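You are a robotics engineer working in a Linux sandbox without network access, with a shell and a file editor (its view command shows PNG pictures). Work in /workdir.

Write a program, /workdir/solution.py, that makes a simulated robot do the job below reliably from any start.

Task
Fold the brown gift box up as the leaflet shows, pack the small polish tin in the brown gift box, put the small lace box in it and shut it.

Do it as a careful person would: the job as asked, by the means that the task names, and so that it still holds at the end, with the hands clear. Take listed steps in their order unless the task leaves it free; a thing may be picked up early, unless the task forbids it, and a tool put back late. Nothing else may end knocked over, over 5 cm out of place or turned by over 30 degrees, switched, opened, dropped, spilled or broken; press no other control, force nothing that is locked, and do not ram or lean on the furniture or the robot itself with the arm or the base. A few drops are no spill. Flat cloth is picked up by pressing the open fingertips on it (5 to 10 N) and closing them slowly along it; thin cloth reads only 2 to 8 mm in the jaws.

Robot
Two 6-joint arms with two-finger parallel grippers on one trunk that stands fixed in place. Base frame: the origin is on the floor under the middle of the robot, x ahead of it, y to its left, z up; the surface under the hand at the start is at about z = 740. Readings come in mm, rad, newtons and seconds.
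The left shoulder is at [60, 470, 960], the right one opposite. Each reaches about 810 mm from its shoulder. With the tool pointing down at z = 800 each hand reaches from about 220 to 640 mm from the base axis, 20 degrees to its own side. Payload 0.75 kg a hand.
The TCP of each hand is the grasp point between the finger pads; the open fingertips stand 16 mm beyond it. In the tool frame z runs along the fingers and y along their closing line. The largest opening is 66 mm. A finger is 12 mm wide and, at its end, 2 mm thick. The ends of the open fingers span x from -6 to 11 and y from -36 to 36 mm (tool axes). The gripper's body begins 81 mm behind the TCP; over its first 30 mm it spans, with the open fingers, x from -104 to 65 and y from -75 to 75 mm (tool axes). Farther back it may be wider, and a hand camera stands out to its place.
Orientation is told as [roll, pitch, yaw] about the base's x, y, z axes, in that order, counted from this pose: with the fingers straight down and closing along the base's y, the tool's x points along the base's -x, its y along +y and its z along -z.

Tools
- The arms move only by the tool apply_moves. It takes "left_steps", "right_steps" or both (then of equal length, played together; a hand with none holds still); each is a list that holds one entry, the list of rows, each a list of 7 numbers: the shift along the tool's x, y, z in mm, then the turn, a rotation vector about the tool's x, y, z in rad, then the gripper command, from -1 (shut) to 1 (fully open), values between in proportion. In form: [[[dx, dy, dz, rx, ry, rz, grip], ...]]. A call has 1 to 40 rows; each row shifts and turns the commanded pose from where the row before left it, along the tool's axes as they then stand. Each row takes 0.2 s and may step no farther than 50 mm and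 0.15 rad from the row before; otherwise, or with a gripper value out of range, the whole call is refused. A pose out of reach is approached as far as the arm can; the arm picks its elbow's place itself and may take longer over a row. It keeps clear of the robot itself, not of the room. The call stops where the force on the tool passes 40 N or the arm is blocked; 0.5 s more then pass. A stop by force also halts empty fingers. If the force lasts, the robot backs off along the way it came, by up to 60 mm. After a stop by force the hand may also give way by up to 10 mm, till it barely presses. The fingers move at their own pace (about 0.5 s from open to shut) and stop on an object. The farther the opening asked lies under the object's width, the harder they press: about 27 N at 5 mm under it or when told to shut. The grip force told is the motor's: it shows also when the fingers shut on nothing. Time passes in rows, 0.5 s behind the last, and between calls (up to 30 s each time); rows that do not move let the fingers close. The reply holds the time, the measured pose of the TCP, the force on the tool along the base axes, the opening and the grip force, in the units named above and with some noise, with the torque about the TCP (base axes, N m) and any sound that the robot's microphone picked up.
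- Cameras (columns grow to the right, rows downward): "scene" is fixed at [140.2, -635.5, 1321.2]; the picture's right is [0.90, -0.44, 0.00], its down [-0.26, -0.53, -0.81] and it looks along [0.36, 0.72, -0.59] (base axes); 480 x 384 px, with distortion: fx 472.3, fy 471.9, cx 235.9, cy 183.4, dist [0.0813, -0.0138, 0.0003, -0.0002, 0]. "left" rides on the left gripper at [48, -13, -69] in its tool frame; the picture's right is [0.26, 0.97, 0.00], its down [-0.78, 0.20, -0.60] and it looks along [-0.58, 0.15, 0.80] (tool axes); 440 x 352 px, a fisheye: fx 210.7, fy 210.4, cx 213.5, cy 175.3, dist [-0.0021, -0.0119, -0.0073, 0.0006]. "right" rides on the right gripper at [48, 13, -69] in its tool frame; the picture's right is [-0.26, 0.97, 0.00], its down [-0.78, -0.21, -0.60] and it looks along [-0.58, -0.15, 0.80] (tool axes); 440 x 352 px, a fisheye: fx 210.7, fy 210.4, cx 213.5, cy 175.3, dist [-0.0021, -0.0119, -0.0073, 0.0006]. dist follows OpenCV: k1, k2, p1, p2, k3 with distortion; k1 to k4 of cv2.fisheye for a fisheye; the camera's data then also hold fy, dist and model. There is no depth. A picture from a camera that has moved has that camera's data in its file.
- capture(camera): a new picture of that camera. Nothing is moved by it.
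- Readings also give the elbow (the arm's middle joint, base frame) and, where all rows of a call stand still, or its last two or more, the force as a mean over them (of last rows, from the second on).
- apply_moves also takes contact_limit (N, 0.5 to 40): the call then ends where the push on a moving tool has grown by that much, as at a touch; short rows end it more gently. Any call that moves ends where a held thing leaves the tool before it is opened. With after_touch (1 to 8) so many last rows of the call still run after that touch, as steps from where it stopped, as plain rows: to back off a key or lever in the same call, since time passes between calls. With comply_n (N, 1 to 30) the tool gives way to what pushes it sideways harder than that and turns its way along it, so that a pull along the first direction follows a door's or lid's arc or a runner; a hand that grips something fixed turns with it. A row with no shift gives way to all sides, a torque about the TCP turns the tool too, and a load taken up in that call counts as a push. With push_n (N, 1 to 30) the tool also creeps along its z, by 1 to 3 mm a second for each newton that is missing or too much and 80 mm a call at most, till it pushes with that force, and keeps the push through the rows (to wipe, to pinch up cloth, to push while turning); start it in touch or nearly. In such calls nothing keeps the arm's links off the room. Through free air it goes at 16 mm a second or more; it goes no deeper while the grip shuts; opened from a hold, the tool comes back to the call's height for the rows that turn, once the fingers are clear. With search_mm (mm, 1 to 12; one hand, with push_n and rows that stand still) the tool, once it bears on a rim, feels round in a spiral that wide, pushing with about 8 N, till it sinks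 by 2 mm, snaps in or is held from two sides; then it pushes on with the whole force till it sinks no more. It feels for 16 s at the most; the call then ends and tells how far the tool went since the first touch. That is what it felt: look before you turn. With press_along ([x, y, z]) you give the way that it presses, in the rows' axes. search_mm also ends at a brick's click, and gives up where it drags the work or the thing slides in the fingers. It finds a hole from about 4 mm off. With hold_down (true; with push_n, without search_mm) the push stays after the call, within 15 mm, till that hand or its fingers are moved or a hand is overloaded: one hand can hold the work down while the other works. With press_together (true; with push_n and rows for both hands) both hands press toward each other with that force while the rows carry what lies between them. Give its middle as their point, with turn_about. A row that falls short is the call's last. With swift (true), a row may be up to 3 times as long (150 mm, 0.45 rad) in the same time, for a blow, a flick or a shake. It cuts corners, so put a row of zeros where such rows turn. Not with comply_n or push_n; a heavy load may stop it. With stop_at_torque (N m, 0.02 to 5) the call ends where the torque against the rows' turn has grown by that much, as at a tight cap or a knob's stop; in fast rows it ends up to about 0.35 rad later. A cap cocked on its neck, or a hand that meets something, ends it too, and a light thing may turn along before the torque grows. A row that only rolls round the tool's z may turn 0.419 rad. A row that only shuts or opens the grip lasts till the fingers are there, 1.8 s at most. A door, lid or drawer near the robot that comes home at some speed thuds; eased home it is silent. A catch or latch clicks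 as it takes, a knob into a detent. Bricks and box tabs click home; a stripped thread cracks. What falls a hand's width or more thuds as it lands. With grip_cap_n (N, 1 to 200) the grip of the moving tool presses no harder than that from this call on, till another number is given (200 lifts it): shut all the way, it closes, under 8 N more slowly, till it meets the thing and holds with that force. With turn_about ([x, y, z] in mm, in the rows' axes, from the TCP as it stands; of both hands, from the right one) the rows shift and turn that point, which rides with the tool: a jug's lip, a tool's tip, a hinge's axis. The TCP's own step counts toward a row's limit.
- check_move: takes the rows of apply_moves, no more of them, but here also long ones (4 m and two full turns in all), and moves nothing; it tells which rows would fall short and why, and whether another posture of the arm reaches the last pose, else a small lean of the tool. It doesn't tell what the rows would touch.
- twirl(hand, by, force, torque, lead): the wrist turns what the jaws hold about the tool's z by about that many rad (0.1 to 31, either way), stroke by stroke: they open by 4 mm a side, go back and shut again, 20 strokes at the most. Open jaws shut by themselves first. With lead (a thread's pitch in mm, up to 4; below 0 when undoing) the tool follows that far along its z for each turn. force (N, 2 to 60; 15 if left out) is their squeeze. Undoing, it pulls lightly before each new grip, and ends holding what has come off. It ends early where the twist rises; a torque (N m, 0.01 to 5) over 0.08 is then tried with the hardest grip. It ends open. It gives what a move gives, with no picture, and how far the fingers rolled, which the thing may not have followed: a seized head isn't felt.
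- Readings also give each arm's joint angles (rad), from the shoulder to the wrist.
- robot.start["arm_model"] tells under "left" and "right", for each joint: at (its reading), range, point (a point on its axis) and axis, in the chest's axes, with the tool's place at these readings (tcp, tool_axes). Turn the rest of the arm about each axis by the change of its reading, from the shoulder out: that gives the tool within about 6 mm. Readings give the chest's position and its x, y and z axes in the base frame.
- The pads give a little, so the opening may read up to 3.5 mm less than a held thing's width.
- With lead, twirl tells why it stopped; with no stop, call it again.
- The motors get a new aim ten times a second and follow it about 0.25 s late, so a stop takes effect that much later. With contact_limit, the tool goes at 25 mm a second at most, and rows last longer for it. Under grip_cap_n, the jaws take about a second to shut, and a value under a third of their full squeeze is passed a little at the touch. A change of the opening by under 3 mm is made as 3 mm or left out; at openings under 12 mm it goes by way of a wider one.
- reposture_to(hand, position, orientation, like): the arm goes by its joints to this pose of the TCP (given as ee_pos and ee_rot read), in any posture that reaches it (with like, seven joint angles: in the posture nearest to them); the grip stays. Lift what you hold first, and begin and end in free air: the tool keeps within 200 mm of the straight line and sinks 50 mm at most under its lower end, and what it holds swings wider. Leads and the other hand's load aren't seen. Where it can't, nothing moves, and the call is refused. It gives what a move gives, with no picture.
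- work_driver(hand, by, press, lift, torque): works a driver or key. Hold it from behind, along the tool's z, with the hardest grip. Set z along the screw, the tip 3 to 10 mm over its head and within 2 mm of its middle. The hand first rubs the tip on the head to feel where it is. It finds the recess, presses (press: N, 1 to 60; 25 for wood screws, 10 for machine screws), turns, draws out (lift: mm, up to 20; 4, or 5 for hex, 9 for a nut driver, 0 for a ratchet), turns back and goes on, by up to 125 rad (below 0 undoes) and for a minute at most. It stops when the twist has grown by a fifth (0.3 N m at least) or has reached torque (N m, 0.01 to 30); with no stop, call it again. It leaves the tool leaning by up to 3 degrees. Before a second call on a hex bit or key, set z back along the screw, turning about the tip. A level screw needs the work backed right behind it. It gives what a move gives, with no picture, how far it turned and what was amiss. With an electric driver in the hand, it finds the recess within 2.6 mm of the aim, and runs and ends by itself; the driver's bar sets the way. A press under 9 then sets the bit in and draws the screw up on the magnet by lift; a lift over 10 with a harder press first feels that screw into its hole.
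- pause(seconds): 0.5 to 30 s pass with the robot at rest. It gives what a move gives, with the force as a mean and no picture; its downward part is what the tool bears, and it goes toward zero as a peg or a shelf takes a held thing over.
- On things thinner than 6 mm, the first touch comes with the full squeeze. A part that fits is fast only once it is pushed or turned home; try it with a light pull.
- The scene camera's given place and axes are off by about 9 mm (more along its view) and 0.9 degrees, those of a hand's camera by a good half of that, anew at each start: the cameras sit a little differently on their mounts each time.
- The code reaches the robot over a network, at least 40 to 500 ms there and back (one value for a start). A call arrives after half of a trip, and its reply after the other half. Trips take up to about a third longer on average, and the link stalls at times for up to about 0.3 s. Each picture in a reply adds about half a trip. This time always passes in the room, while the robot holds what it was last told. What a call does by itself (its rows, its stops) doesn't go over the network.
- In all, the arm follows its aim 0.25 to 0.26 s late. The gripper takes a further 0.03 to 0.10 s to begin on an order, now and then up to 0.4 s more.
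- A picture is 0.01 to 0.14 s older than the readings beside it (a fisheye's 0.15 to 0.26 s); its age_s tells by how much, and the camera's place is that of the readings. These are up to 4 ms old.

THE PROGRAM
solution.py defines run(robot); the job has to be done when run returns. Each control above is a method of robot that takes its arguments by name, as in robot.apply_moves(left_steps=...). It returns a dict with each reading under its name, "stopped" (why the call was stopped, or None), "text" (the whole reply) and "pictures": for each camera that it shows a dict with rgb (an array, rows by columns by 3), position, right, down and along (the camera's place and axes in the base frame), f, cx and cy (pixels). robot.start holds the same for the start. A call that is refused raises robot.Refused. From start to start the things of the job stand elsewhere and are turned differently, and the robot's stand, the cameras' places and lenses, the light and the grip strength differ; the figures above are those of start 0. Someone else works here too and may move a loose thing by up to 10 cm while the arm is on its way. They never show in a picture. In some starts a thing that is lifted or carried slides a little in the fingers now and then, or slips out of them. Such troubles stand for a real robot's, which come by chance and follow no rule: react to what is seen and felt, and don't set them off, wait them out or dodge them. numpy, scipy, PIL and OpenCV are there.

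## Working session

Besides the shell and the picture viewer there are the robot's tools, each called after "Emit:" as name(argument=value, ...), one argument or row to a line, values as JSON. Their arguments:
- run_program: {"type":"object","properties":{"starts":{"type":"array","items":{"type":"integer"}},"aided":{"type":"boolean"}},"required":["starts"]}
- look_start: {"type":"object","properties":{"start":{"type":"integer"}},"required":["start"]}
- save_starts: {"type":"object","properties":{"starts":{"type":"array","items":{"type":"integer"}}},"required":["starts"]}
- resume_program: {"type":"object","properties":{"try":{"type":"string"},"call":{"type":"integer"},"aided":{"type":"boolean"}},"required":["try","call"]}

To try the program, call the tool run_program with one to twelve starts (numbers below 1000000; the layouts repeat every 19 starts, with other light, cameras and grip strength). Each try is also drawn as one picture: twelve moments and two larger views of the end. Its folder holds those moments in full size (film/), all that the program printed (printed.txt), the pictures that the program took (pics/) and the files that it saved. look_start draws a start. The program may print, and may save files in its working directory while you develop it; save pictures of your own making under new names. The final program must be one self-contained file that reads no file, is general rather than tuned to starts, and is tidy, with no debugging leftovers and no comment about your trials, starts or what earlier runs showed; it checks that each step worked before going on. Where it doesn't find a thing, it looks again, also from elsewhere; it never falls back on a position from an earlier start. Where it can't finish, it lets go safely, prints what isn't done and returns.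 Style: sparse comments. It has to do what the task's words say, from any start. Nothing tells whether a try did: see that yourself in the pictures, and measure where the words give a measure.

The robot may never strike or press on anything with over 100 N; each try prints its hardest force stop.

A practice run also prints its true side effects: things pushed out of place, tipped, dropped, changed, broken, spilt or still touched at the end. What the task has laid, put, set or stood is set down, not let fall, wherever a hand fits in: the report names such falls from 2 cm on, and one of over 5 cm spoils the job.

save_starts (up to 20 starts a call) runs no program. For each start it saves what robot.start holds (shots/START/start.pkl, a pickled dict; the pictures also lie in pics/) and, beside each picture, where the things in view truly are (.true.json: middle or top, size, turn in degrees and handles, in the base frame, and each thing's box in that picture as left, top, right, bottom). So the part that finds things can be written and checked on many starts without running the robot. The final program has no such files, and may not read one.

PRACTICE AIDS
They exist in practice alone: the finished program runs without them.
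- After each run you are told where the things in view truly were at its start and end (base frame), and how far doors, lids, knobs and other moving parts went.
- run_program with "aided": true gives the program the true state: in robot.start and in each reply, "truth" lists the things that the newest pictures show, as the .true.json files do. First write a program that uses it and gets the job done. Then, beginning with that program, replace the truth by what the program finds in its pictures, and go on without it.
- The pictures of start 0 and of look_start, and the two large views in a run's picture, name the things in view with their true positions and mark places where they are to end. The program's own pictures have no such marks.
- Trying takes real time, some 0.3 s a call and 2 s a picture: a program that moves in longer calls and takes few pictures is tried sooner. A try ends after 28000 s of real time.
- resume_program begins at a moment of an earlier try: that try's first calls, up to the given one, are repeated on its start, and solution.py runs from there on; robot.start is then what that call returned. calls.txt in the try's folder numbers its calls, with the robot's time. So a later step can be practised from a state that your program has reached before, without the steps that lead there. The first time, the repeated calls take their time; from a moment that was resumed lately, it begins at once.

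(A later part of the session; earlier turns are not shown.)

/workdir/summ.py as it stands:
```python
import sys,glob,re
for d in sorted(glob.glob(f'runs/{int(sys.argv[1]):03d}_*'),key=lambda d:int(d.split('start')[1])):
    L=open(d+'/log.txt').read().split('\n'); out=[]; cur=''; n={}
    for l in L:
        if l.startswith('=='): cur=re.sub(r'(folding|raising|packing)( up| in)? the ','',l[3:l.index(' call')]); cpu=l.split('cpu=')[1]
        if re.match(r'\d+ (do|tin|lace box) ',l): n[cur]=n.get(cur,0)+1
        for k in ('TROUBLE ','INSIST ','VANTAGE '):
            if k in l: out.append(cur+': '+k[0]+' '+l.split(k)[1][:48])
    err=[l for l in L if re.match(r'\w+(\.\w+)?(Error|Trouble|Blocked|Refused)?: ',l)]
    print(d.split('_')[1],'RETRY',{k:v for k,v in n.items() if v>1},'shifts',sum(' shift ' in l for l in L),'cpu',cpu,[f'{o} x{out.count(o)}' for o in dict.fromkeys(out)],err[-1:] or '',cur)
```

Emit:
run_program(
  starts=[8,16,72,1,6],
  aided=true,
)

```text
start 8: the program ran to its end; ended at 1346 s after 433 calls; force stops 15, the hardest at 50 N; side effects: none; picture: runs/065_start8/film.png
truly, at the start (base frame, mm): brown gift box middle [418.0, -239.0, 741.0], turned 143.0 degrees; small polish tin middle [519.0, 4.0, 749.0], turned -115.0 degrees; brown gift box inside top [417.0, -241.0, 743.0], turned 143.0 degrees; small lace box middle [620.0, -72.0, 749.0], turned -119.0 degrees; brown gift box left back ear middle [452.0, -378.0, 741.0], turned to 0.0 degrees (shut 90.0, open 0.0); brown gift box left side middle [506.0, -306.0, 741.0], turned to 0.0 degrees (shut 90.0, open 0.0); leaflet middle [550.0, -515.0, 873.0], turned -138.0 degrees; brown gift box back wall middle [363.0, -312.0, 741.0], turned to -0.0 degrees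 (shut 90.0, open 0.0); brown gift box left lid wing middle [390.0, -442.0, 741.0], turned to 0.0 degrees (shut 90.0, open 0.0); brown gift box left front ear middle [562.0, -232.0, 741.0], turned to -0.0 degrees (shut 90.0, open 0.0); brown gift box lid middle [312.0, -380.0, 741.0], turned to -0.0 degrees (shut 90.0, open 0.0); brown gift box front wall middle [473.0, -167.0, 741.0], turned to -0.0 degrees (shut 90.0, open 0.0); brown gift box wall top middle [489.0, -145.0, 741.0], turned to -0.0 degrees (shut 90.0, open 0.0); brown gift box right back ear middle [275.0, -245.0, 741.0], turned to 0.0 degrees (shut 90.0, open 0.0); brown gift box right side middle [330.0, -172.0, 741.0], turned to 0.0 degrees (shut 90.0, open 0.0); brown gift box inner wall middle [505.0, -123.0, 741.0], turned to -0.0 degrees (shut 90.0, open 0.0)
truly, at the end (base frame, mm): brown gift box middle [418.0, -193.0, 742.0], turned 140.0 degrees; small polish tin middle [297.0, -544.0, 749.0], turned 139.0 degrees; brown gift box inside top [417.0, -195.0, 743.0], turned 140.0 degrees; small lace box middle [684.0, -218.0, 749.0], turned -126.0 degrees; brown gift box lid middle [305.0, -328.0, 742.0], turned to 0.0 degrees (shut 90.0, open 0.0); brown gift box right lid wing middle [227.0, -267.0, 742.0], turned to 0.0 degrees (shut 90.0, open 0.0); brown gift box lid flap middle [253.0, -391.0, 742.0], turned to -0.0 degrees (shut 90.0, open 0.0); brown gift box back wall middle [360.0, -263.0, 741.0], turned to -0.0 degrees (shut 90.0, open 0.0); brown gift box right back ear middle [276.0, -192.0, 742.0], turned to 0.0 degrees (shut 90.0, open 0.0); brown gift box left lid wing middle [380.0, -395.0, 742.0], turned to 0.0 degrees (shut 90.0, open 0.0); brown gift box right side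 middle [333.0, -122.0, 742.0], turned to 0.1 degrees (shut 90.0, open 0.0); brown gift box right front ear middle [393.0, -51.0, 742.0], turned to 0.0 degrees (shut 90.0, open 0.0); brown gift box left back ear middle [445.0, -333.0, 742.0], turned to 0.1 degrees (shut 90.0, open 0.0); brown gift box front wall middle [476.0, -124.0, 742.0], turned to 0.0 degrees (shut 90.0, open 0.0); brown gift box wall top middle [494.0, -103.0, 742.0], turned to -0.0 degrees (shut 90.0, open 0.0); brown gift box left side middle [503.0, -264.0, 742.0], turned to 0.0 degrees (shut 90.0, open 0.0)
truly, parts that move: brown gift box left back ear turns from 90 (shut) to 0 (open) degrees: 0 at the start, 0 to 0.1 on the way, 0.1 at the end; brown gift box left side turns from 90 (shut) to 0 (open) degrees: 0 at the start, 0 to 0 on the way, 0 at the end; brown gift box back wall turns from 90 (shut) to 0 (open) degrees: -0 at the start, -0 to -0 on the way, -0 at the end; brown gift box left lid wing turns from 90 (shut) to 0 (open) degrees: 0 at the start, 0 to 0 on the way, 0 at the end; brown gift box left front ear turns from 90 (shut) to 0 (open) degrees: -0 at the start, -0 to -0 on the way, 0 at the end; brown gift box lid turns from 90 (shut) to 0 (open) degrees: -0 at the start, -0 to -0 on the way, 0 at the end; brown gift box front wall turns from 90 (shut) to 0 (open) degrees: -0 at the start, -0 to -0 on the way, 0 at the end; brown gift box wall top turns from 90 (shut) to 0 (open) degrees: -0 at the start, -0 to -0 on the way, -0 at the end
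t 40 N (the readings are from after the stop); the commanded pose is now the measured one
push: stopped in row 5 (right hand): the force on the tool passed its limit at 40 N (the readings are from after the stop); the commanded pose is now the measured one
push: stopped in row 6 (right hand): the force on the tool passed its limit at 40 N (the readings are from after the stop); the commanded pose is now the measured one
push: stopped in row 9 (right hand): the force on the tool passed its limit at 40 N (the readings are from after the stop); the commanded pose is now the measured one
lift_lid: stopped in row 5 (right hand): the force on the tool passed its limit at 46 N (the readings are from after the stop); the commanded pose is now the measured one
lift_lid: stopped in row 5 (right hand): the force on the tool passed its limit at 43 N (the readings are from after the stop); the commanded pose is now the measured one
lift_lid: stopped in row 5 (right hand): the force on the tool passed its limit at 44 N (the readings are from after the stop); the commanded pose is now the measured one
lift_lid: stopped in row 5 (right hand): the force on the tool passed its limit at 41 N (the readings are from after the stop); the commanded pose is now the measured one
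raising the lid: it did not take; once more
push: stopped in row 6 (right hand): the force on the tool passed its limit at 40 N (the readings are from after the stop); the commanded pose is now the measured one
push: stopped in row 6 (right hand): the force on the tool passed its limit at 40 N (the readings are from after the stop); the commanded pose is now the measured one
push: stopped in row 6 (right hand): the force on the tool passed its limit at 40 N (the readings are from after the stop); the commanded pose is now the measured one
push: stopped in row 6 (right hand): the force on the tool passed its limit at 40 N (the readings are from after the stop); the commanded pose is now the measured one
lift_lid: stopped in row 5 (right hand): the force on the tool passed its limit at 50 N (the readings are from after the stop); the commanded pose is now the measured one
lift_lid: stopped in row 5 (right hand): the force on the tool passed its limit at 43 N (the readings are from after the stop); the commanded pose is now the measured one
lift_lid: stopped in row 6 (right hand): the force on the tool passed its limit at 40 N (the readings are from after the stop); the commanded pose is now the measured one

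start 16: the program ran to its end; ended at 588 s after 238 calls; force stops 0; side effects: none; picture: runs/065_start16/film.png
truly, at the start (base frame, mm): brown gift box middle [446.0, -213.0, 741.0], turned 123.0 degrees; small polish tin middle [449.0, 9.0, 749.0], turned -134.0 degrees; brown gift box inside top [445.0, -214.0, 743.0], turned 123.0 degrees; small lace box middle [533.0, 60.0, 749.0], turned -125.0 degrees; brown gift box left back ear middle [432.0, -355.0, 741.0], turned to 0.0 degrees (shut 90.0, open 0.0); leaflet middle [646.0, -382.0, 873.0], turned -130.0 degrees; brown gift box left side middle [507.0, -305.0, 741.0], turned to 0.0 degrees (shut 90.0, open 0.0); brown gift box left lid wing middle [352.0, -395.0, 741.0], turned to 0.0 degrees (shut 90.0, open 0.0); brown gift box back wall middle [371.0, -263.0, 741.0], turned to -0.0 degrees (shut 90.0, open 0.0); brown gift box left front ear middle [584.0, -254.0, 741.0], turned to -0.0 degrees (shut 90.0, open 0.0); brown gift box lid middle [299.0, -309.0, 741.0], turned to -0.0 degrees (shut 90.0, open 0.0); brown gift box front wall middle [522.0, -163.0, 741.0], turned to -0.0 degrees (shut 90.0, open 0.0); brown gift box wall top middle [545.0, -148.0, 741.0], turned to -0.0 degrees (shut 90.0, open 0.0); brown gift box lid flap middle [231.0, -354.0, 741.0], turned to 0.0 degrees (shut 90.0, open 0.0); brown gift box right back ear middle [310.0, -170.0, 741.0], turned to 0.0 degrees (shut 90.0, open 0.0); brown gift box right side middle [386.0, -120.0, 741.0], turned to 0.0 degrees (shut 90.0, open 0.0)
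truly, at the end (base frame, mm): brown gift box middle [446.0, -213.0, 741.0], turned 123.0 degrees; small polish tin middle [363.0, -507.0, 749.0], turned -162.0 degrees; brown gift box inside top [445.0, -214.0, 743.0], turned 123.0 degrees; small lace box middle [533.0, 60.0, 749.0], turned -125.0 degrees; brown gift box lid middle [299.0, -309.0, 741.0], turned to -0.0 degrees (shut 90.0, open 0.0); brown gift box lid flap middle [231.0, -354.0, 741.0], turned to 0.0 degrees (shut 90.0, open 0.0); brown gift box left lid wing middle [352.0, -395.0, 741.0], turned to 0.0 degrees (shut 90.0, open 0.0); brown gift box right lid wing middle [242.0, -228.0, 741.0], turned to 0.0 degrees (shut 90.0, open 0.0); brown gift box back wall middle [371.0, -263.0, 741.0], turned to -0.0 degrees (shut 90.0, open 0.0); shoe cream jar middle [660.0, 125.0, 766.0], turned -130.0 degrees; brown gift box right front ear middle [463.0, -70.0, 741.0], turned to -0.0 degrees (shut 90.0, open 0.0); brown gift box left back ear middle [432.0, -355.0, 741.0], turned to 0.0 degrees (shut 90.0, open 0.0); brown gift box right back ear middle [310.0, -170.0, 741.0], turned to 0.0 degrees (shut 90.0, open 0.0); shoe cream jar middle [720.0, 65.0, 766.0], turned -145.0 degrees; brown gift box right side middle [386.0, -120.0, 741.0], turned to 0.0 degrees (shut 90.0, open 0.0); brown gift box left side middle [507.0, -305.0, 741.0], turned to 0.0 degrees (shut 90.0, open 0.0)
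truly, parts that move: brown gift box left back ear turns from 90 (shut) to 0 (open) degrees: 0 at the start, 0 to 0 on the way, 0 at the end; brown gift box left side turns from 90 (shut) to 0 (open) degrees: 0 at the start, 0 to 0 on the way, 0 at the end; brown gift box left lid wing turns from 90 (shut) to 0 (open) degrees: 0 at the start, 0 to 0 on the way, 0 at the end; brown gift box back wall turns from 90 (shut) to 0 (open) degrees: -0 at the start, -0 to -0 on the way, -0 at the end; brown gift box left front ear turns from 90 (shut) to 0 (open) degrees: -0 at the start, -0 to -0 on the way, -0 at the end; brown gift box lid turns from 90 (shut) to 0 (open) degrees: -0 at the start, -0 to -0 on the way, -0 at the end; brown gift box front wall turns from 90 (shut) to 0 (open) degrees: -0 at the start, -0 to -0 on the way, -0 at the end; brown gift box wall top turns from 90 (shut) to 0 (open) degrees: -0 at the start, -0 to -0 on the way, -0 at the end
carry: the lace box is not where it was
carry: the lace box is not where it was
carry: the lace box is not where it was
carry: the lace box is not where it was
carry: the lace box is not where it was
carry: the lace box is not where it was
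making room: the lace box cannot be brought to its place; once more
carry: the lace box is not where it was
carry: the lace box is not where it was
carry: the lace box is not where it was
carry: the lace box is not where it was
carry: the lace box is not where it was
carry: the lace box is not where it was

start 72: the program ran to its end; ended at 1709 s after 477 calls; force stops 0; side effects: none; picture: runs/065_start72/film.png
truly, at the start (base frame, mm): brown gift box middle [468.0, 44.0, 741.0], turned 164.0 degrees; small polish tin middle [379.0, 289.0, 749.0], turned -85.0 degrees; brown gift box inside top [468.0, 43.0, 743.0], turned 164.0 degrees; small lace box middle [497.0, 310.0, 749.0], turned -95.0 degrees; brown gift box right back ear middle [337.0, -11.0, 741.0], turned to 0.0 degrees (shut 90.0, open 0.0); shoe cream jar middle [378.0, 455.0, 766.0], turned -85.0 degrees; brown gift box right lid wing middle [322.0, -99.0, 741.0], turned to 0.0 degrees (shut 90.0, open 0.0); brown gift box back wall middle [443.0, -43.0, 741.0], turned to -0.0 degrees (shut 90.0, open 0.0); brown gift box right side middle [362.0, 76.0, 741.0], turned to 0.0 degrees (shut 90.0, open 0.0); brown gift box lid middle [418.0, -125.0, 741.0], turned to -0.0 degrees (shut 90.0, open 0.0); shoe cream jar middle [463.0, 455.0, 766.0], turned -100.0 degrees; brown gift box right front ear middle [388.0, 164.0, 741.0], turned to -0.0 degrees (shut 90.0, open 0.0); brown gift box lid flap middle [396.0, -202.0, 741.0], turned to 0.0 degrees (shut 90.0, open 0.0); brown gift box left back ear middle [549.0, -73.0, 741.0], turned to 0.0 degrees (shut 90.0, open 0.0); shoe cream jar middle [548.0, 455.0, 766.0], turned -70.0 degrees; foot rest middle [403.0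, 540.0, 753.0], turned 0.0 degrees
truly, at the end (base frame, mm): brown gift box right side middle [343.0, 110.0, 766.0], turned to 90.2 degrees (shut 90.0, open 0.0); brown gift box right lid wing middle [346.0, 102.0, 768.0], turned to 98.3 degrees (shut 90.0, open 0.0); brown gift box wall top middle [450.0, 112.0, 790.0], turned to 89.8 degrees (shut 90.0, open 0.0); brown gift box lid middle [410.0, 55.0, 786.0], turned to 95.4 degrees (shut 90.0, open 0.0); brown gift box back wall middle [375.0, 5.0, 766.0], turned to 87.6 degrees (shut 90.0, open 0.0); brown gift box inner wall middle [448.0, 109.0, 766.0], turned to 89.3 degrees (shut 90.0, open 0.0); brown gift box front wall middle [452.0, 115.0, 766.0], turned to 89.4 degrees (shut 90.0, open 0.0); brown gift box left lid wing middle [475.0, 11.0, 769.0], turned to 102.1 degrees (shut 90.0, open 0.0); brown gift box left side middle [485.0, 11.0, 766.0], turned to 89.7 degrees (shut 90.0, open 0.0); shoe cream jar middle [378.0, 455.0, 766.0], turned -85.0 degrees; shoe cream jar middle [463.0, 455.0, 766.0], turned -100.0 degrees; shoe cream jar middle [548.0, 455.0, 766.0], turned -70.0 degrees; foot rest middle [403.0, 540.0, 753.0], turned 0.0 degrees
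truly, parts that move: brown gift box right back ear turns from 90 (shut) to 0 (open) degrees: 0 at the start, -63.7 to 154.5 on the way, 89.4 at the end; brown gift box right lid wing turns from 90 (shut) to 0 (open) degrees: 0 at the start, 0 to 164.6 on the way, 98.3 at the end; brown gift box back wall turns from 90 (shut) to 0 (open) degrees: -0 at the start, -2 to 90.6 on the way, 87.6 at the end; brown gift box right side turns from 90 (shut) to 0 (open) degrees: 0 at the start, 0 to 156.1 on the way, 90.2 at the end; brown gift box lid turns from 90 (shut) to 0 (open) degrees: -0 at the start, -1.6 to 95.4 on the way, 95.4 at the end; brown gift box right front ear turns from 90 (shut) to 0 (open) degrees: -0 at the start, -63.7 to 156.2 on the way, 89.6 at the end; brown gift box lid flap turns from 90 (shut) to 0 (open) degrees: 0 at the start, 0 to 121.3 on the way, 84.2 at the end; brown gift box left back ear turns from 90 (shut) to 0 (open) degrees: 0 at the start, -27.9 to 154.7 on the way, 89.5 at the end
carry: the lace box is not where it was

start 1: the program ran to its end; ended at 1515 s after 441 calls; force stops 0; side effects: none; picture: runs/065_start1/film.png
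truly, at the start (base frame, mm): brown gift box middle [440.0, -14.0, 741.0], turned -165.0 degrees; small polish tin middle [387.0, 274.0, 749.0], turned -74.0 degrees; brown gift box inside top [441.0, -15.0, 743.0], turned -165.0 degrees; small lace box middle [590.0, 243.0, 749.0], turned -89.0 degrees; shoe cream jar middle [428.0, 405.0, 766.0], turned -85.0 degrees; shoe cream jar middle [513.0, 405.0, 766.0], turned -100.0 degrees; brown gift box right side middle [333.0, -43.0, 741.0], turned to 0.0 degrees (shut 90.0, open 0.0); brown gift box right back ear middle [358.0, -130.0, 741.0], turned to 0.0 degrees (shut 90.0, open 0.0); foot rest middle [453.0, 490.0, 753.0], turned 0.0 degrees; brown gift box right front ear middle [309.0, 46.0, 741.0], turned to -0.0 degrees (shut 90.0, open 0.0); brown gift box inner wall middle [401.0, 126.0, 741.0], turned to 0.0 degrees (shut 90.0, open 0.0); shoe cream jar middle [598.0, 405.0, 766.0], turned -70.0 degrees; brown gift box right lid wing middle [392.0, -213.0, 741.0], turned to 0.0 degrees (shut 90.0, open 0.0); brown gift box wall top middle [409.0, 100.0, 741.0], turned to -0.0 degrees (shut 90.0, open 0.0); brown gift box back wall middle [464.0, -101.0, 741.0], turned to -0.0 degrees (shut 90.0, open 0.0); brown gift box front wall middle [416.0, 74.0, 741.0], turned to -0.0 degrees (shut 90.0, open 0.0)
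truly, at the end (base frame, mm): brown gift box right lid wing middle [332.0, 104.0, 770.0], turned to 99.8 degrees (shut 90.0, open 0.0); brown gift box right side middle [328.0, 112.0, 766.0], turned to 89.5 degrees (shut 90.0, open 0.0); brown gift box back wall middle [369.0, 10.0, 766.0], turned to 87.6 degrees (shut 90.0, open 0.0); brown gift box wall top middle [435.0, 123.0, 790.0], turned to 88.5 degrees (shut 90.0, open 0.0); brown gift box lid middle [399.0, 62.0, 787.0], turned to 94.5 degrees (shut 90.0, open 0.0); brown gift box inner wall middle [433.0, 120.0, 766.0], turned to 90.7 degrees (shut 90.0, open 0.0); brown gift box lid flap middle [431.0, 116.0, 765.0], turned to 85.2 degrees (shut 90.0, open 0.0); brown gift box front wall middle [437.0, 126.0, 766.0], turned to 89.4 degrees (shut 90.0, open 0.0); brown gift box left side middle [478.0, 25.0, 766.0], turned to 90.2 degrees (shut 90.0, open 0.0); shoe cream jar middle [428.0, 405.0, 766.0], turned -85.0 degrees; shoe cream jar middle [513.0, 405.0, 766.0], turned -100.0 degrees; foot rest middle [453.0, 490.0, 753.0], turned 0.0 degrees; shoe cream jar middle [598.0, 405.0, 766.0], turned -70.0 degrees
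truly, parts that move: brown gift box right side turns from 90 (shut) to 0 (open) degrees: 0 at the start, 0 to 160 on the way, 89.5 at the end; brown gift box right back ear turns from 90 (shut) to 0 (open) degrees: 0 at the start, -76.1 to 155.1 on the way, 89.4 at the end; brown gift box right front ear turns from 90 (shut) to 0 (open) degrees: -0 at the start, -76.1 to 155.1 on the way, 89.6 at the end; brown gift box inner wall turns from 90 (shut) to 0 (open) degrees: 0 at the start, 0 to 111.3 on the way, 90.7 at the end; brown gift box right lid wing turns from 90 (shut) to 0 (open) degrees: 0 at the start, 0 to 167.5 on the way, 99.8 at the end; brown gift box wall top turns from 90 (shut) to 0 (open) degrees: -0 at the start, -0 to 97.4 on the way, 88.5 at the end; brown gift box back wall turns from 90 (shut) to 0 (open) degrees: -0 at the start, -2.2 to 90.6 on the way, 87.6 at the end; brown gift box front wall turns from 90 (shut) to 0 (open) degrees: -0 at the start, -0 to 90.5 on the way, 89.4 at the end
carry: stopped in row 9 (left hand): the held thing left the tool; the commanded pose is now the measured one

start 6: the program ran to its end; ended at 1425 s after 418 calls; force stops 0; side effects: none; picture: runs/065_start6/film.png
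truly, at the start (base frame, mm): brown gift box middle [440.0, 1.0, 741.0], turned 143.0 degrees; small polish tin middle [395.0, 284.0, 749.0], turned -99.0 degrees; brown gift box inside top [439.0, 0.0, 743.0], turned 143.0 degrees; small lace box middle [555.0, 215.0, 749.0], turned -98.0 degrees; brown gift box back wall middle [386.0, -72.0, 741.0], turned to -0.0 degrees (shut 90.0, open 0.0); brown gift box right back ear middle [298.0, -5.0, 741.0], turned to 0.0 degrees (shut 90.0, open 0.0); shoe cream jar middle [428.0, 405.0, 766.0], turned -85.0 degrees; brown gift box lid middle [335.0, -140.0, 741.0], turned to -0.0 degrees (shut 90.0, open 0.0); brown gift box right lid wing middle [253.0, -83.0, 741.0], turned to 0.0 degrees (shut 90.0, open 0.0); brown gift box right side middle [352.0, 67.0, 741.0], turned to 0.0 degrees (shut 90.0, open 0.0); shoe cream jar middle [513.0, 405.0, 766.0], turned -100.0 degrees; brown gift box right front ear middle [407.0, 141.0, 741.0], turned to -0.0 degrees (shut 90.0, open 0.0); brown gift box left back ear middle [475.0, -137.0, 741.0], turned to 0.0 degrees (shut 90.0, open 0.0); brown gift box left lid wing middle [413.0, -202.0, 741.0], turned to 0.0 degrees (shut 90.0, open 0.0); brown gift box lid flap middle [286.0, -205.0, 741.0], turned to 0.0 degrees (shut 90.0, open 0.0); brown gift box left side middle [529.0, -65.0, 741.0], turned to -0.0 degrees (shut 90.0, open 0.0)
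truly, at the end (base frame, mm): brown gift box middle [408.0, 66.0, 741.0], turned 144.0 degrees; brown gift box right lid wing middle [342.0, 109.0, 773.0], turned to 102.0 degrees (shut 90.0, open 0.0); brown gift box right side middle [338.0, 117.0, 766.0], turned to 89.1 degrees (shut 90.0, open 0.0); brown gift box lid middle [404.0, 61.0, 790.0], turned to 92.0 degrees (shut 90.0, open 0.0); brown gift box back wall middle [368.0, 12.0, 766.0], turned to 87.4 degrees (shut 90.0, open 0.0); brown gift box wall top middle [445.0, 118.0, 790.0], turned to 87.1 degrees (shut 90.0, open 0.0); brown gift box inner wall middle [443.0, 115.0, 766.0], turned to 92.1 degrees (shut 90.0, open 0.0); brown gift box left side middle [478.0, 15.0, 766.0], turned to 89.2 degrees (shut 90.0, open 0.0); shoe cream jar middle [428.0, 405.0, 766.0], turned -85.0 degrees; shoe cream jar middle [513.0, 405.0, 766.0], turned -100.0 degrees; foot rest middle [453.0, 490.0, 753.0], turned 0.0 degrees; shoe cream jar middle [598.0, 405.0, 766.0], turned -70.0 degrees
truly, parts that move: brown gift box back wall turns from 90 (shut) to 0 (open) degrees: -0 at the start, -2.6 to 90.6 on the way, 87.4 at the end; brown gift box right back ear turns from 90 (shut) to 0 (open) degrees: 0 at the start, -68.6 to 155.2 on the way, 89.4 at the end; brown gift box lid turns from 90 (shut) to 0 (open) degrees: -0 at the start, -0 to 92 on the way, 92 at the end; brown gift box right lid wing turns from 90 (shut) to 0 (open) degrees: 0 at the start, 0 to 170.9 on the way, 102 at the end; brown gift box right side turns from 90 (shut) to 0 (open) degrees: 0 at the start, 0 to 157.7 on the way, 89.1 at the end; brown gift box right front ear turns from 90 (shut) to 0 (open) degrees: -0 at the start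, -68.6 to 155.7 on the way, 89.6 at the end; brown gift box left back ear turns from 90 (shut) to 0 (open) degrees: 0 at the start, -27.9 to 154.2 on the way, 89.4 at the end; brown gift box left lid wing turns from 90 (shut) to 0 (open) degrees: 0 at the start, 0 to 169.8 on the way, 101.4 at the end
```

```bash
cd /workdir && ls && wc -l src/*.py && python3 summ.py 65 | cut -c1-220 | head -150
```

```text
__pycache__
build.py
cam.py
dev.py
dry.py
dry_mock.py
e1.py
ed.py
fit4.pkl
flat.py
kin.py
mk.py
old
pics
plot.py
runs
scan.py
shots
show.py
solution.py
src
st2.py
start0
study.log
study.py
study8.pkl
summ.py
t.py
t1.py
t2.py
t3.py
t4.py
t9.py
t_16.py
t_map.py
t_map2.py
t_roll.py
t_shut.py
util.py
v
vt.py
   155 src/a_geom.py
   117 src/b_arm.py
   201 src/c_move.py
   628 src/d_see.py
   554 src/e_fold.py
   115 src/f_pack.py
   302 src/g_job.py
  2072 total
start1 RETRY {'tin': 2} shifts 4 cpu 236 ['tin: T stopped in row 9 (left hand): the held thing lef x1']  end
start6 RETRY {} shifts 4 cpu 218 []  end
start8 RETRY {'making room': 2, 'lid': 8} shifts 0 cpu 173 ['making room: T the tin is not where it was Le[ 0  1 12] Re[ 3   x1', 'lid: T stopped in row 6 (right hand): the force on the  x7', 'lid: T stopped in row 5 (ri
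start16 RETRY {'making room': 13} shifts 0 cpu 60 ['making room: T the lace box is not where it was |  x10', 'making room: T the lace box is not where it was Le[-2 -2  2] |  x1', 'making room: I the lace box cannot be br
start72 RETRY {} shifts 4 cpu 318 ['lace box: T the lace box is not where it was Le[-1  1 13] |  x1']  end
```

```bash
cd /workdir && cut -c1-260 runs/065_start8/log.txt | head -120
```

```text
== finding the things call 0 t=0 cpu=1
38 calibrated 16 (array([ 0.6,  0.3,  0. , -1.8, -0.5,  4.6]), array([ 0.1, -1.8,  2.8])) (array([ 0.1, -0.1,  0.2, -0.5, -0.4,  1.4]), array([ 1.4,  0.1, -2.6])) Le[-1  1 -3] | x=418 y=-239 yaw=143
38 locate lace box [619.9 -67.9 740. ] [0.9, 0.92, 0.93] Le[-1  1 -3] | #15 true [620. -72. 749.] yaw -119.0
38 locate tin [789.9  17.1 740. ] [0.42, 0.73, 0.75] Le[-1  1 -3] | #15 true [519.   4. 749.] yaw -115.0
40 locate tin [754.9 -36.9 740. ] [0.0, 0.0, 0.81] | #16 true [519.   4. 749.] yaw -115.0
42 locate tin [754.9 -36.9 740. ] [0.0, 0.0, 0.81] Le[ 0 -2 -3] | #17 true [519.   4. 749.] yaw -115.0
44 locate tin [789.9  17.1 740. ] [0.42, 0.73, 0.75] Le[ 0 -2 -4] | #18 true [519.   4. 749.] yaw -115.0
46 locate tin [613.9 -79.9 740. ] [0.44, 0.53, 0.55] Le[ 1 -2 -6] Re[ 3 -2 -2] | #19 true [519.   4. 749.] yaw -115.0
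48 locate tin [522.9   8.1 740. ] [0.4, 0.45, 0.69] Le[ 1 -2 -7] | #20 true [519.   4. 749.] yaw -115.0
50 locate tin [519.9   9.1 740. ] [0.45, 0.69, 0.71] Le[ 0 -2 -8] | #21 true [519.   4. 749.] yaw -115.0
52 locate tin [521.9   7.1 740. ] [0.62, 0.69, 0.71] | #22 true [519.   4. 749.] yaw -115.0
54 locate tin [521.9   7.1 740. ] [0.62, 0.69, 0.71] | #23 true [519.   4. 749.] yaw -115.0
56 locate tin [521.9   7.1 740. ] [0.63, 0.69, 0.71] Le[1 1 7] | #24 true [519.   4. 749.] yaw -115.0
58 locate tin [522.9   8.1 740. ] [0.69, 0.71, 0.83] Le[0 1 9] | #25 true [519.   4. 749.] yaw -115.0
58 scene [ 554. -514.  746.] [-304, 225] 10 Le[0 1 9] | 
== making room call 58 t=0 cpu=167
58 tin right 9.2 [-90. 320. 150.  24.] Le[0 1 9] | 
60 spot tin [520.9   8.1 740. ] 0.65 Le[ 0  1 11] | #26 true [519.   4. 749.] yaw -115.0
65 gripped 52.1 Le[ 0  1 11] | 
69 fit 2 () 0.66 525 154.0 | #28 d(-0 1 0.1)  | 
73 set down 52.1 Le[ 0  1 12] | 
76 spot tin [ 297.8 -545.1  740. ] 0.57 Le[ 0  1 12] Re[ 3  1 -2] | #29 true [ 297. -544.  749.] yaw 139.0
76 TROUBLE the tin is not where it was Le[ 0  1 12] Re[ 3  1 -2] | 
86 fit 2 () 0.94 1547 753.0 | #31 d(0 1 0.1)  | 
86 locate tin [ 296.8 -548.1  740. ] [0.0] Re[ 3  3 -3] | #31 true [ 297. -544.  749.] yaw 139.0
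88 locate tin [ 296.8 -547.1  740. ] [0.82] Re[ 2  3 -3] | #32 true [ 297. -544.  749.] yaw 139.0
88 lace box right 20.0 [-200. -180.  270.   40.] Re[ 2  3 -3] | 
90 spot lace box [617.9 -68.9 740. ] 0.8 | #33 true [620. -72. 749.] yaw -119.0
95 gripped 41.3 Le[2 2 6] Re[-3 -1 -1] | 
98 fit 2 () 0.90 931 438.0 | #35 d(1 1 0.0)  | 
103 set down 41.3 Le[2 2 9] Re[0 4 1] | 
106 spot lace box [ 685.5 -217.8  740. ] 0.85 Le[ 2  2 10] Re[-3 -1  2] | #36 true [ 684. -218.  749.] yaw -126.0
110 fit 2 () 0.93 1530 734.0 | #38 d(0 1 0.0)  | 
== raising the lid call 110 t=0 cpu=173
110 ease 10.1 Le[ 1  0 11] Re[ 0 -4  2] | 
110 push right [ 496. -134.] 5.9 Le[ 1  0 11] Re[ 0 -4  2] | 
115 down Le[ 0 -2 13] | 
116 TROUBLE stopped in row 6 (right hand): the force on the tool passed its limit at 40 N (the readings are from after the | 
126 fit 2 () 0.87 1384 618.0 | #40 d(1 2 0.0)  | 
126 ease 9.8 Re[ 1  3 -4] | 
126 push right [ 497. -133.] 5.9 Re[ 1  3 -4] | 
131 down Le[ 0 -2  4] | 
132 TROUBLE stopped in row 5 (right hand): the force on the tool passed its limit at 40 N (the readings are from after the | 
142 fit 2 () 0.89 1381 610.0 | #42 d(1 2 0.0)  | 
142 ease 9.9 Re[ 0  3 -4] | 
142 push right [ 497. -133.] 5.9 Re[ 0  3 -4] | 
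147 down Le[ 1  0 -6] | 
148 TROUBLE stopped in row 6 (right hand): the force on the tool passed its limit at 40 N (the readings are from after the | 
158 fit 2 () 0.88 1381 608.0 | #44 d(1 2 -0.0)  | 
158 ease 9.9 Re[ 2  3 -4] | 
158 push right [ 497. -134.] 5.9 Re[ 2  3 -4] | 
163 down Le[-1 -1  9] | 
164 TROUBLE stopped in row 9 (right hand): the force on the tool passed its limit at 40 N (the readings are from after the | x=433 y=-224
174 fit 2 () 0.88 1445 626.0 | #46 d(1 2 -0.1)  | 
174 do lift_lid right 5.6 Re[ 1  3 -3] | 
179 fit 1 () 0.91 710 349.0 | #47 d(-1 1 0.1)  | y=-220
183 table 0.5 Le[ 5 -4 -2] | 
184 TROUBLE stopped in row 5 (right hand): the force on the tool passed its limit at 46 N (the readings are from after the | 
193 fit 2 () 0.91 1536 730.0 | #49 d(1 1 -0.1)  | 
199 fit 4 () 0.94 3286 1594.0 | #51 d(0 1 -0.0)  | 
199 do lift_lid right 5.4 | 
204 fit 1 () 0.95 663 333.0 | #52 d(-0 1 -0.0)  | y=-215
206 table 0.5 Le[ 6 -4 -1] | 
207 TROUBLE stopped in row 5 (right hand): the force on the tool passed its limit at 43 N (the readings are from after the | 
216 fit 2 () 0.92 1545 719.0 | #54 d(0 1 -0.1)  | 
222 fit 4 () 0.94 3283 1553.0 | #56 d(0 1 -0.1)  | 
222 do lift_lid right 5.5 Re[ 0  4 -2] | 
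227 fit 1 () 0.95 671 344.0 | #57 d(-0 1 0.0)  | x=427 y=-212
231 table 0.4 Le[ 5 -1 -1] |  Fr=32@231
232 TROUBLE stopped in row 5 (right hand): the force on the tool passed its limit at 44 N (the readings are from after the | 
241 fit 2 () 0.92 1518 688.0 | #59 d(0 1 0.0)  | 
247 fit 4 () 0.93 3229 1501.0 | #61 d(0 1 0.1)  | 
247 do lift_lid right 5.6 | 
252 fit 1 () 0.88 742 329.0 | #62 d(-1 1 0.2)  | 
255 table 0.5 Le[ 5 -1 -1] |  Fr=33@255
256 TROUBLE stopped in row 5 (right hand): the force on the tool passed its limit at 41 N (the readings are from after the | 
265 fit 2 () 0.90 1513 674.0 | #64 d(0 1 0.1)  | 
271 fit 4 () 0.92 3275 1484.0 | #66 d(0 1 0.2)  | 
271 INSIST it did not take Re[ 2  2 -3] | 
281 fit 2 () 0.91 1531 695.0 | #68 d(0 2 0.1)  | 
281 ease 7.5 | 
281 push right [ 488. -132.] 5.8 | 
285 down Re[-2 -3  1] | 
286 TROUBLE stopped in row 6 (right hand): the force on the tool passed its limit at 40 N (the readings are from after the | 
296 fit 2 () 0.88 1478 623.0 | #70 d(1 2 0.1)  | 
296 ease 7.4 Re[4 0 0] | 
296 push right [ 488. -132.] 5.7 Re[4 0 0] | 
299 down Re[-2 -4  1] | 
300 TROUBLE stopped in row 6 (right hand): the force on the tool passed its limit at 40 N (the readings are from after the | 
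310 fit 2 () 0.88 1465 624.0 | #72 d(1 2 0.0)  | 
310 ease 7.4 | 
310 push right [ 489. -130.] 5.7 | 
313 down Re[-2 -4  1] | 
314 TROUBLE stopped in row 6 (right hand): the force on the tool passed its limit at 40 N (the readings are from after the | 
324 fit 2 () 0.89 1466 633.0 | #74 d(1 2 0.0)  | 
324 ease 7.3 Re[ 3  1 -2] | 
324 push right [ 474. -149.] 5.9 Re[ 3  1 -2] | 
329 down Le[ 2 -1  4] | 
330 TROUBLE stopped in row 6 (right hand): the force on the tool passed its limit at 40 N (the readings are from after the | 
340 fit 2 () 0.89 1504 658.0 | #76 d(1 2 0.1)  | 
340 do lift_lid right 5.4 | 
345 fit 1 () 0.89 709 322.0 | #77 d(-0 1 0.0)  | y=-204
347 table 0.3 Le[ 6 -4 -2] |  Fr=32@347
348 TROUBLE stopped in row 5 (right hand): the force on the tool passed its limit at 50 N (the readings are from after the | 
357 fit 2 () 0.90 1544 687.0 | #79 d(0 1 0.1)  | 
363 fit 4 () 0.93 3267 1518.0 | #81 d(0 1 0.1)  | 
363 do lift_lid right 5.1 | 
368 fit 1 () 0.94 663 331.0 | #82 d(-1 1 -0.0)  | y=-199
372 table 0.4 Le[ 6 -4 -1] |  Fr=34@372
373 TROUBLE stopped in row 5 (right hand): the force on the tool passed its limit at 43 N (the readings are from after the | 
382 fit 2 () 0.90 1538 704.0 | #84 d(0 1 -0.0)  | 
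388 fit 4 () 0.93 3307 1572.0 | #86 d(0 1 0.0)  | 
388 do lift_lid right 5.1 | 
393 fit 1 () 0.90 678 321.0 | #87 d(-1 1 0.2)  | y=-196
395 table 0.5 Le[ 5 -1 -1] Re[-3 -2  2] |  Fr=32@395
396 TROUBLE stopped in row 6 (right hand): the force on the tool passed its limit at 40 N (the readings are from after the | 
405 fit 2 () 0.90 1495 696.0 | #89 d(0 1 -0.0)  | 
411 fit 4 () 0.94 3206 1543.0 | #91 d(-0 1 0.0)  | 
411 do lift_lid right 5.0 | 
416 fit 1 () 0.92 608 297.0 | #92 d(-0 1 0.1)  | x=418 y=-193
```

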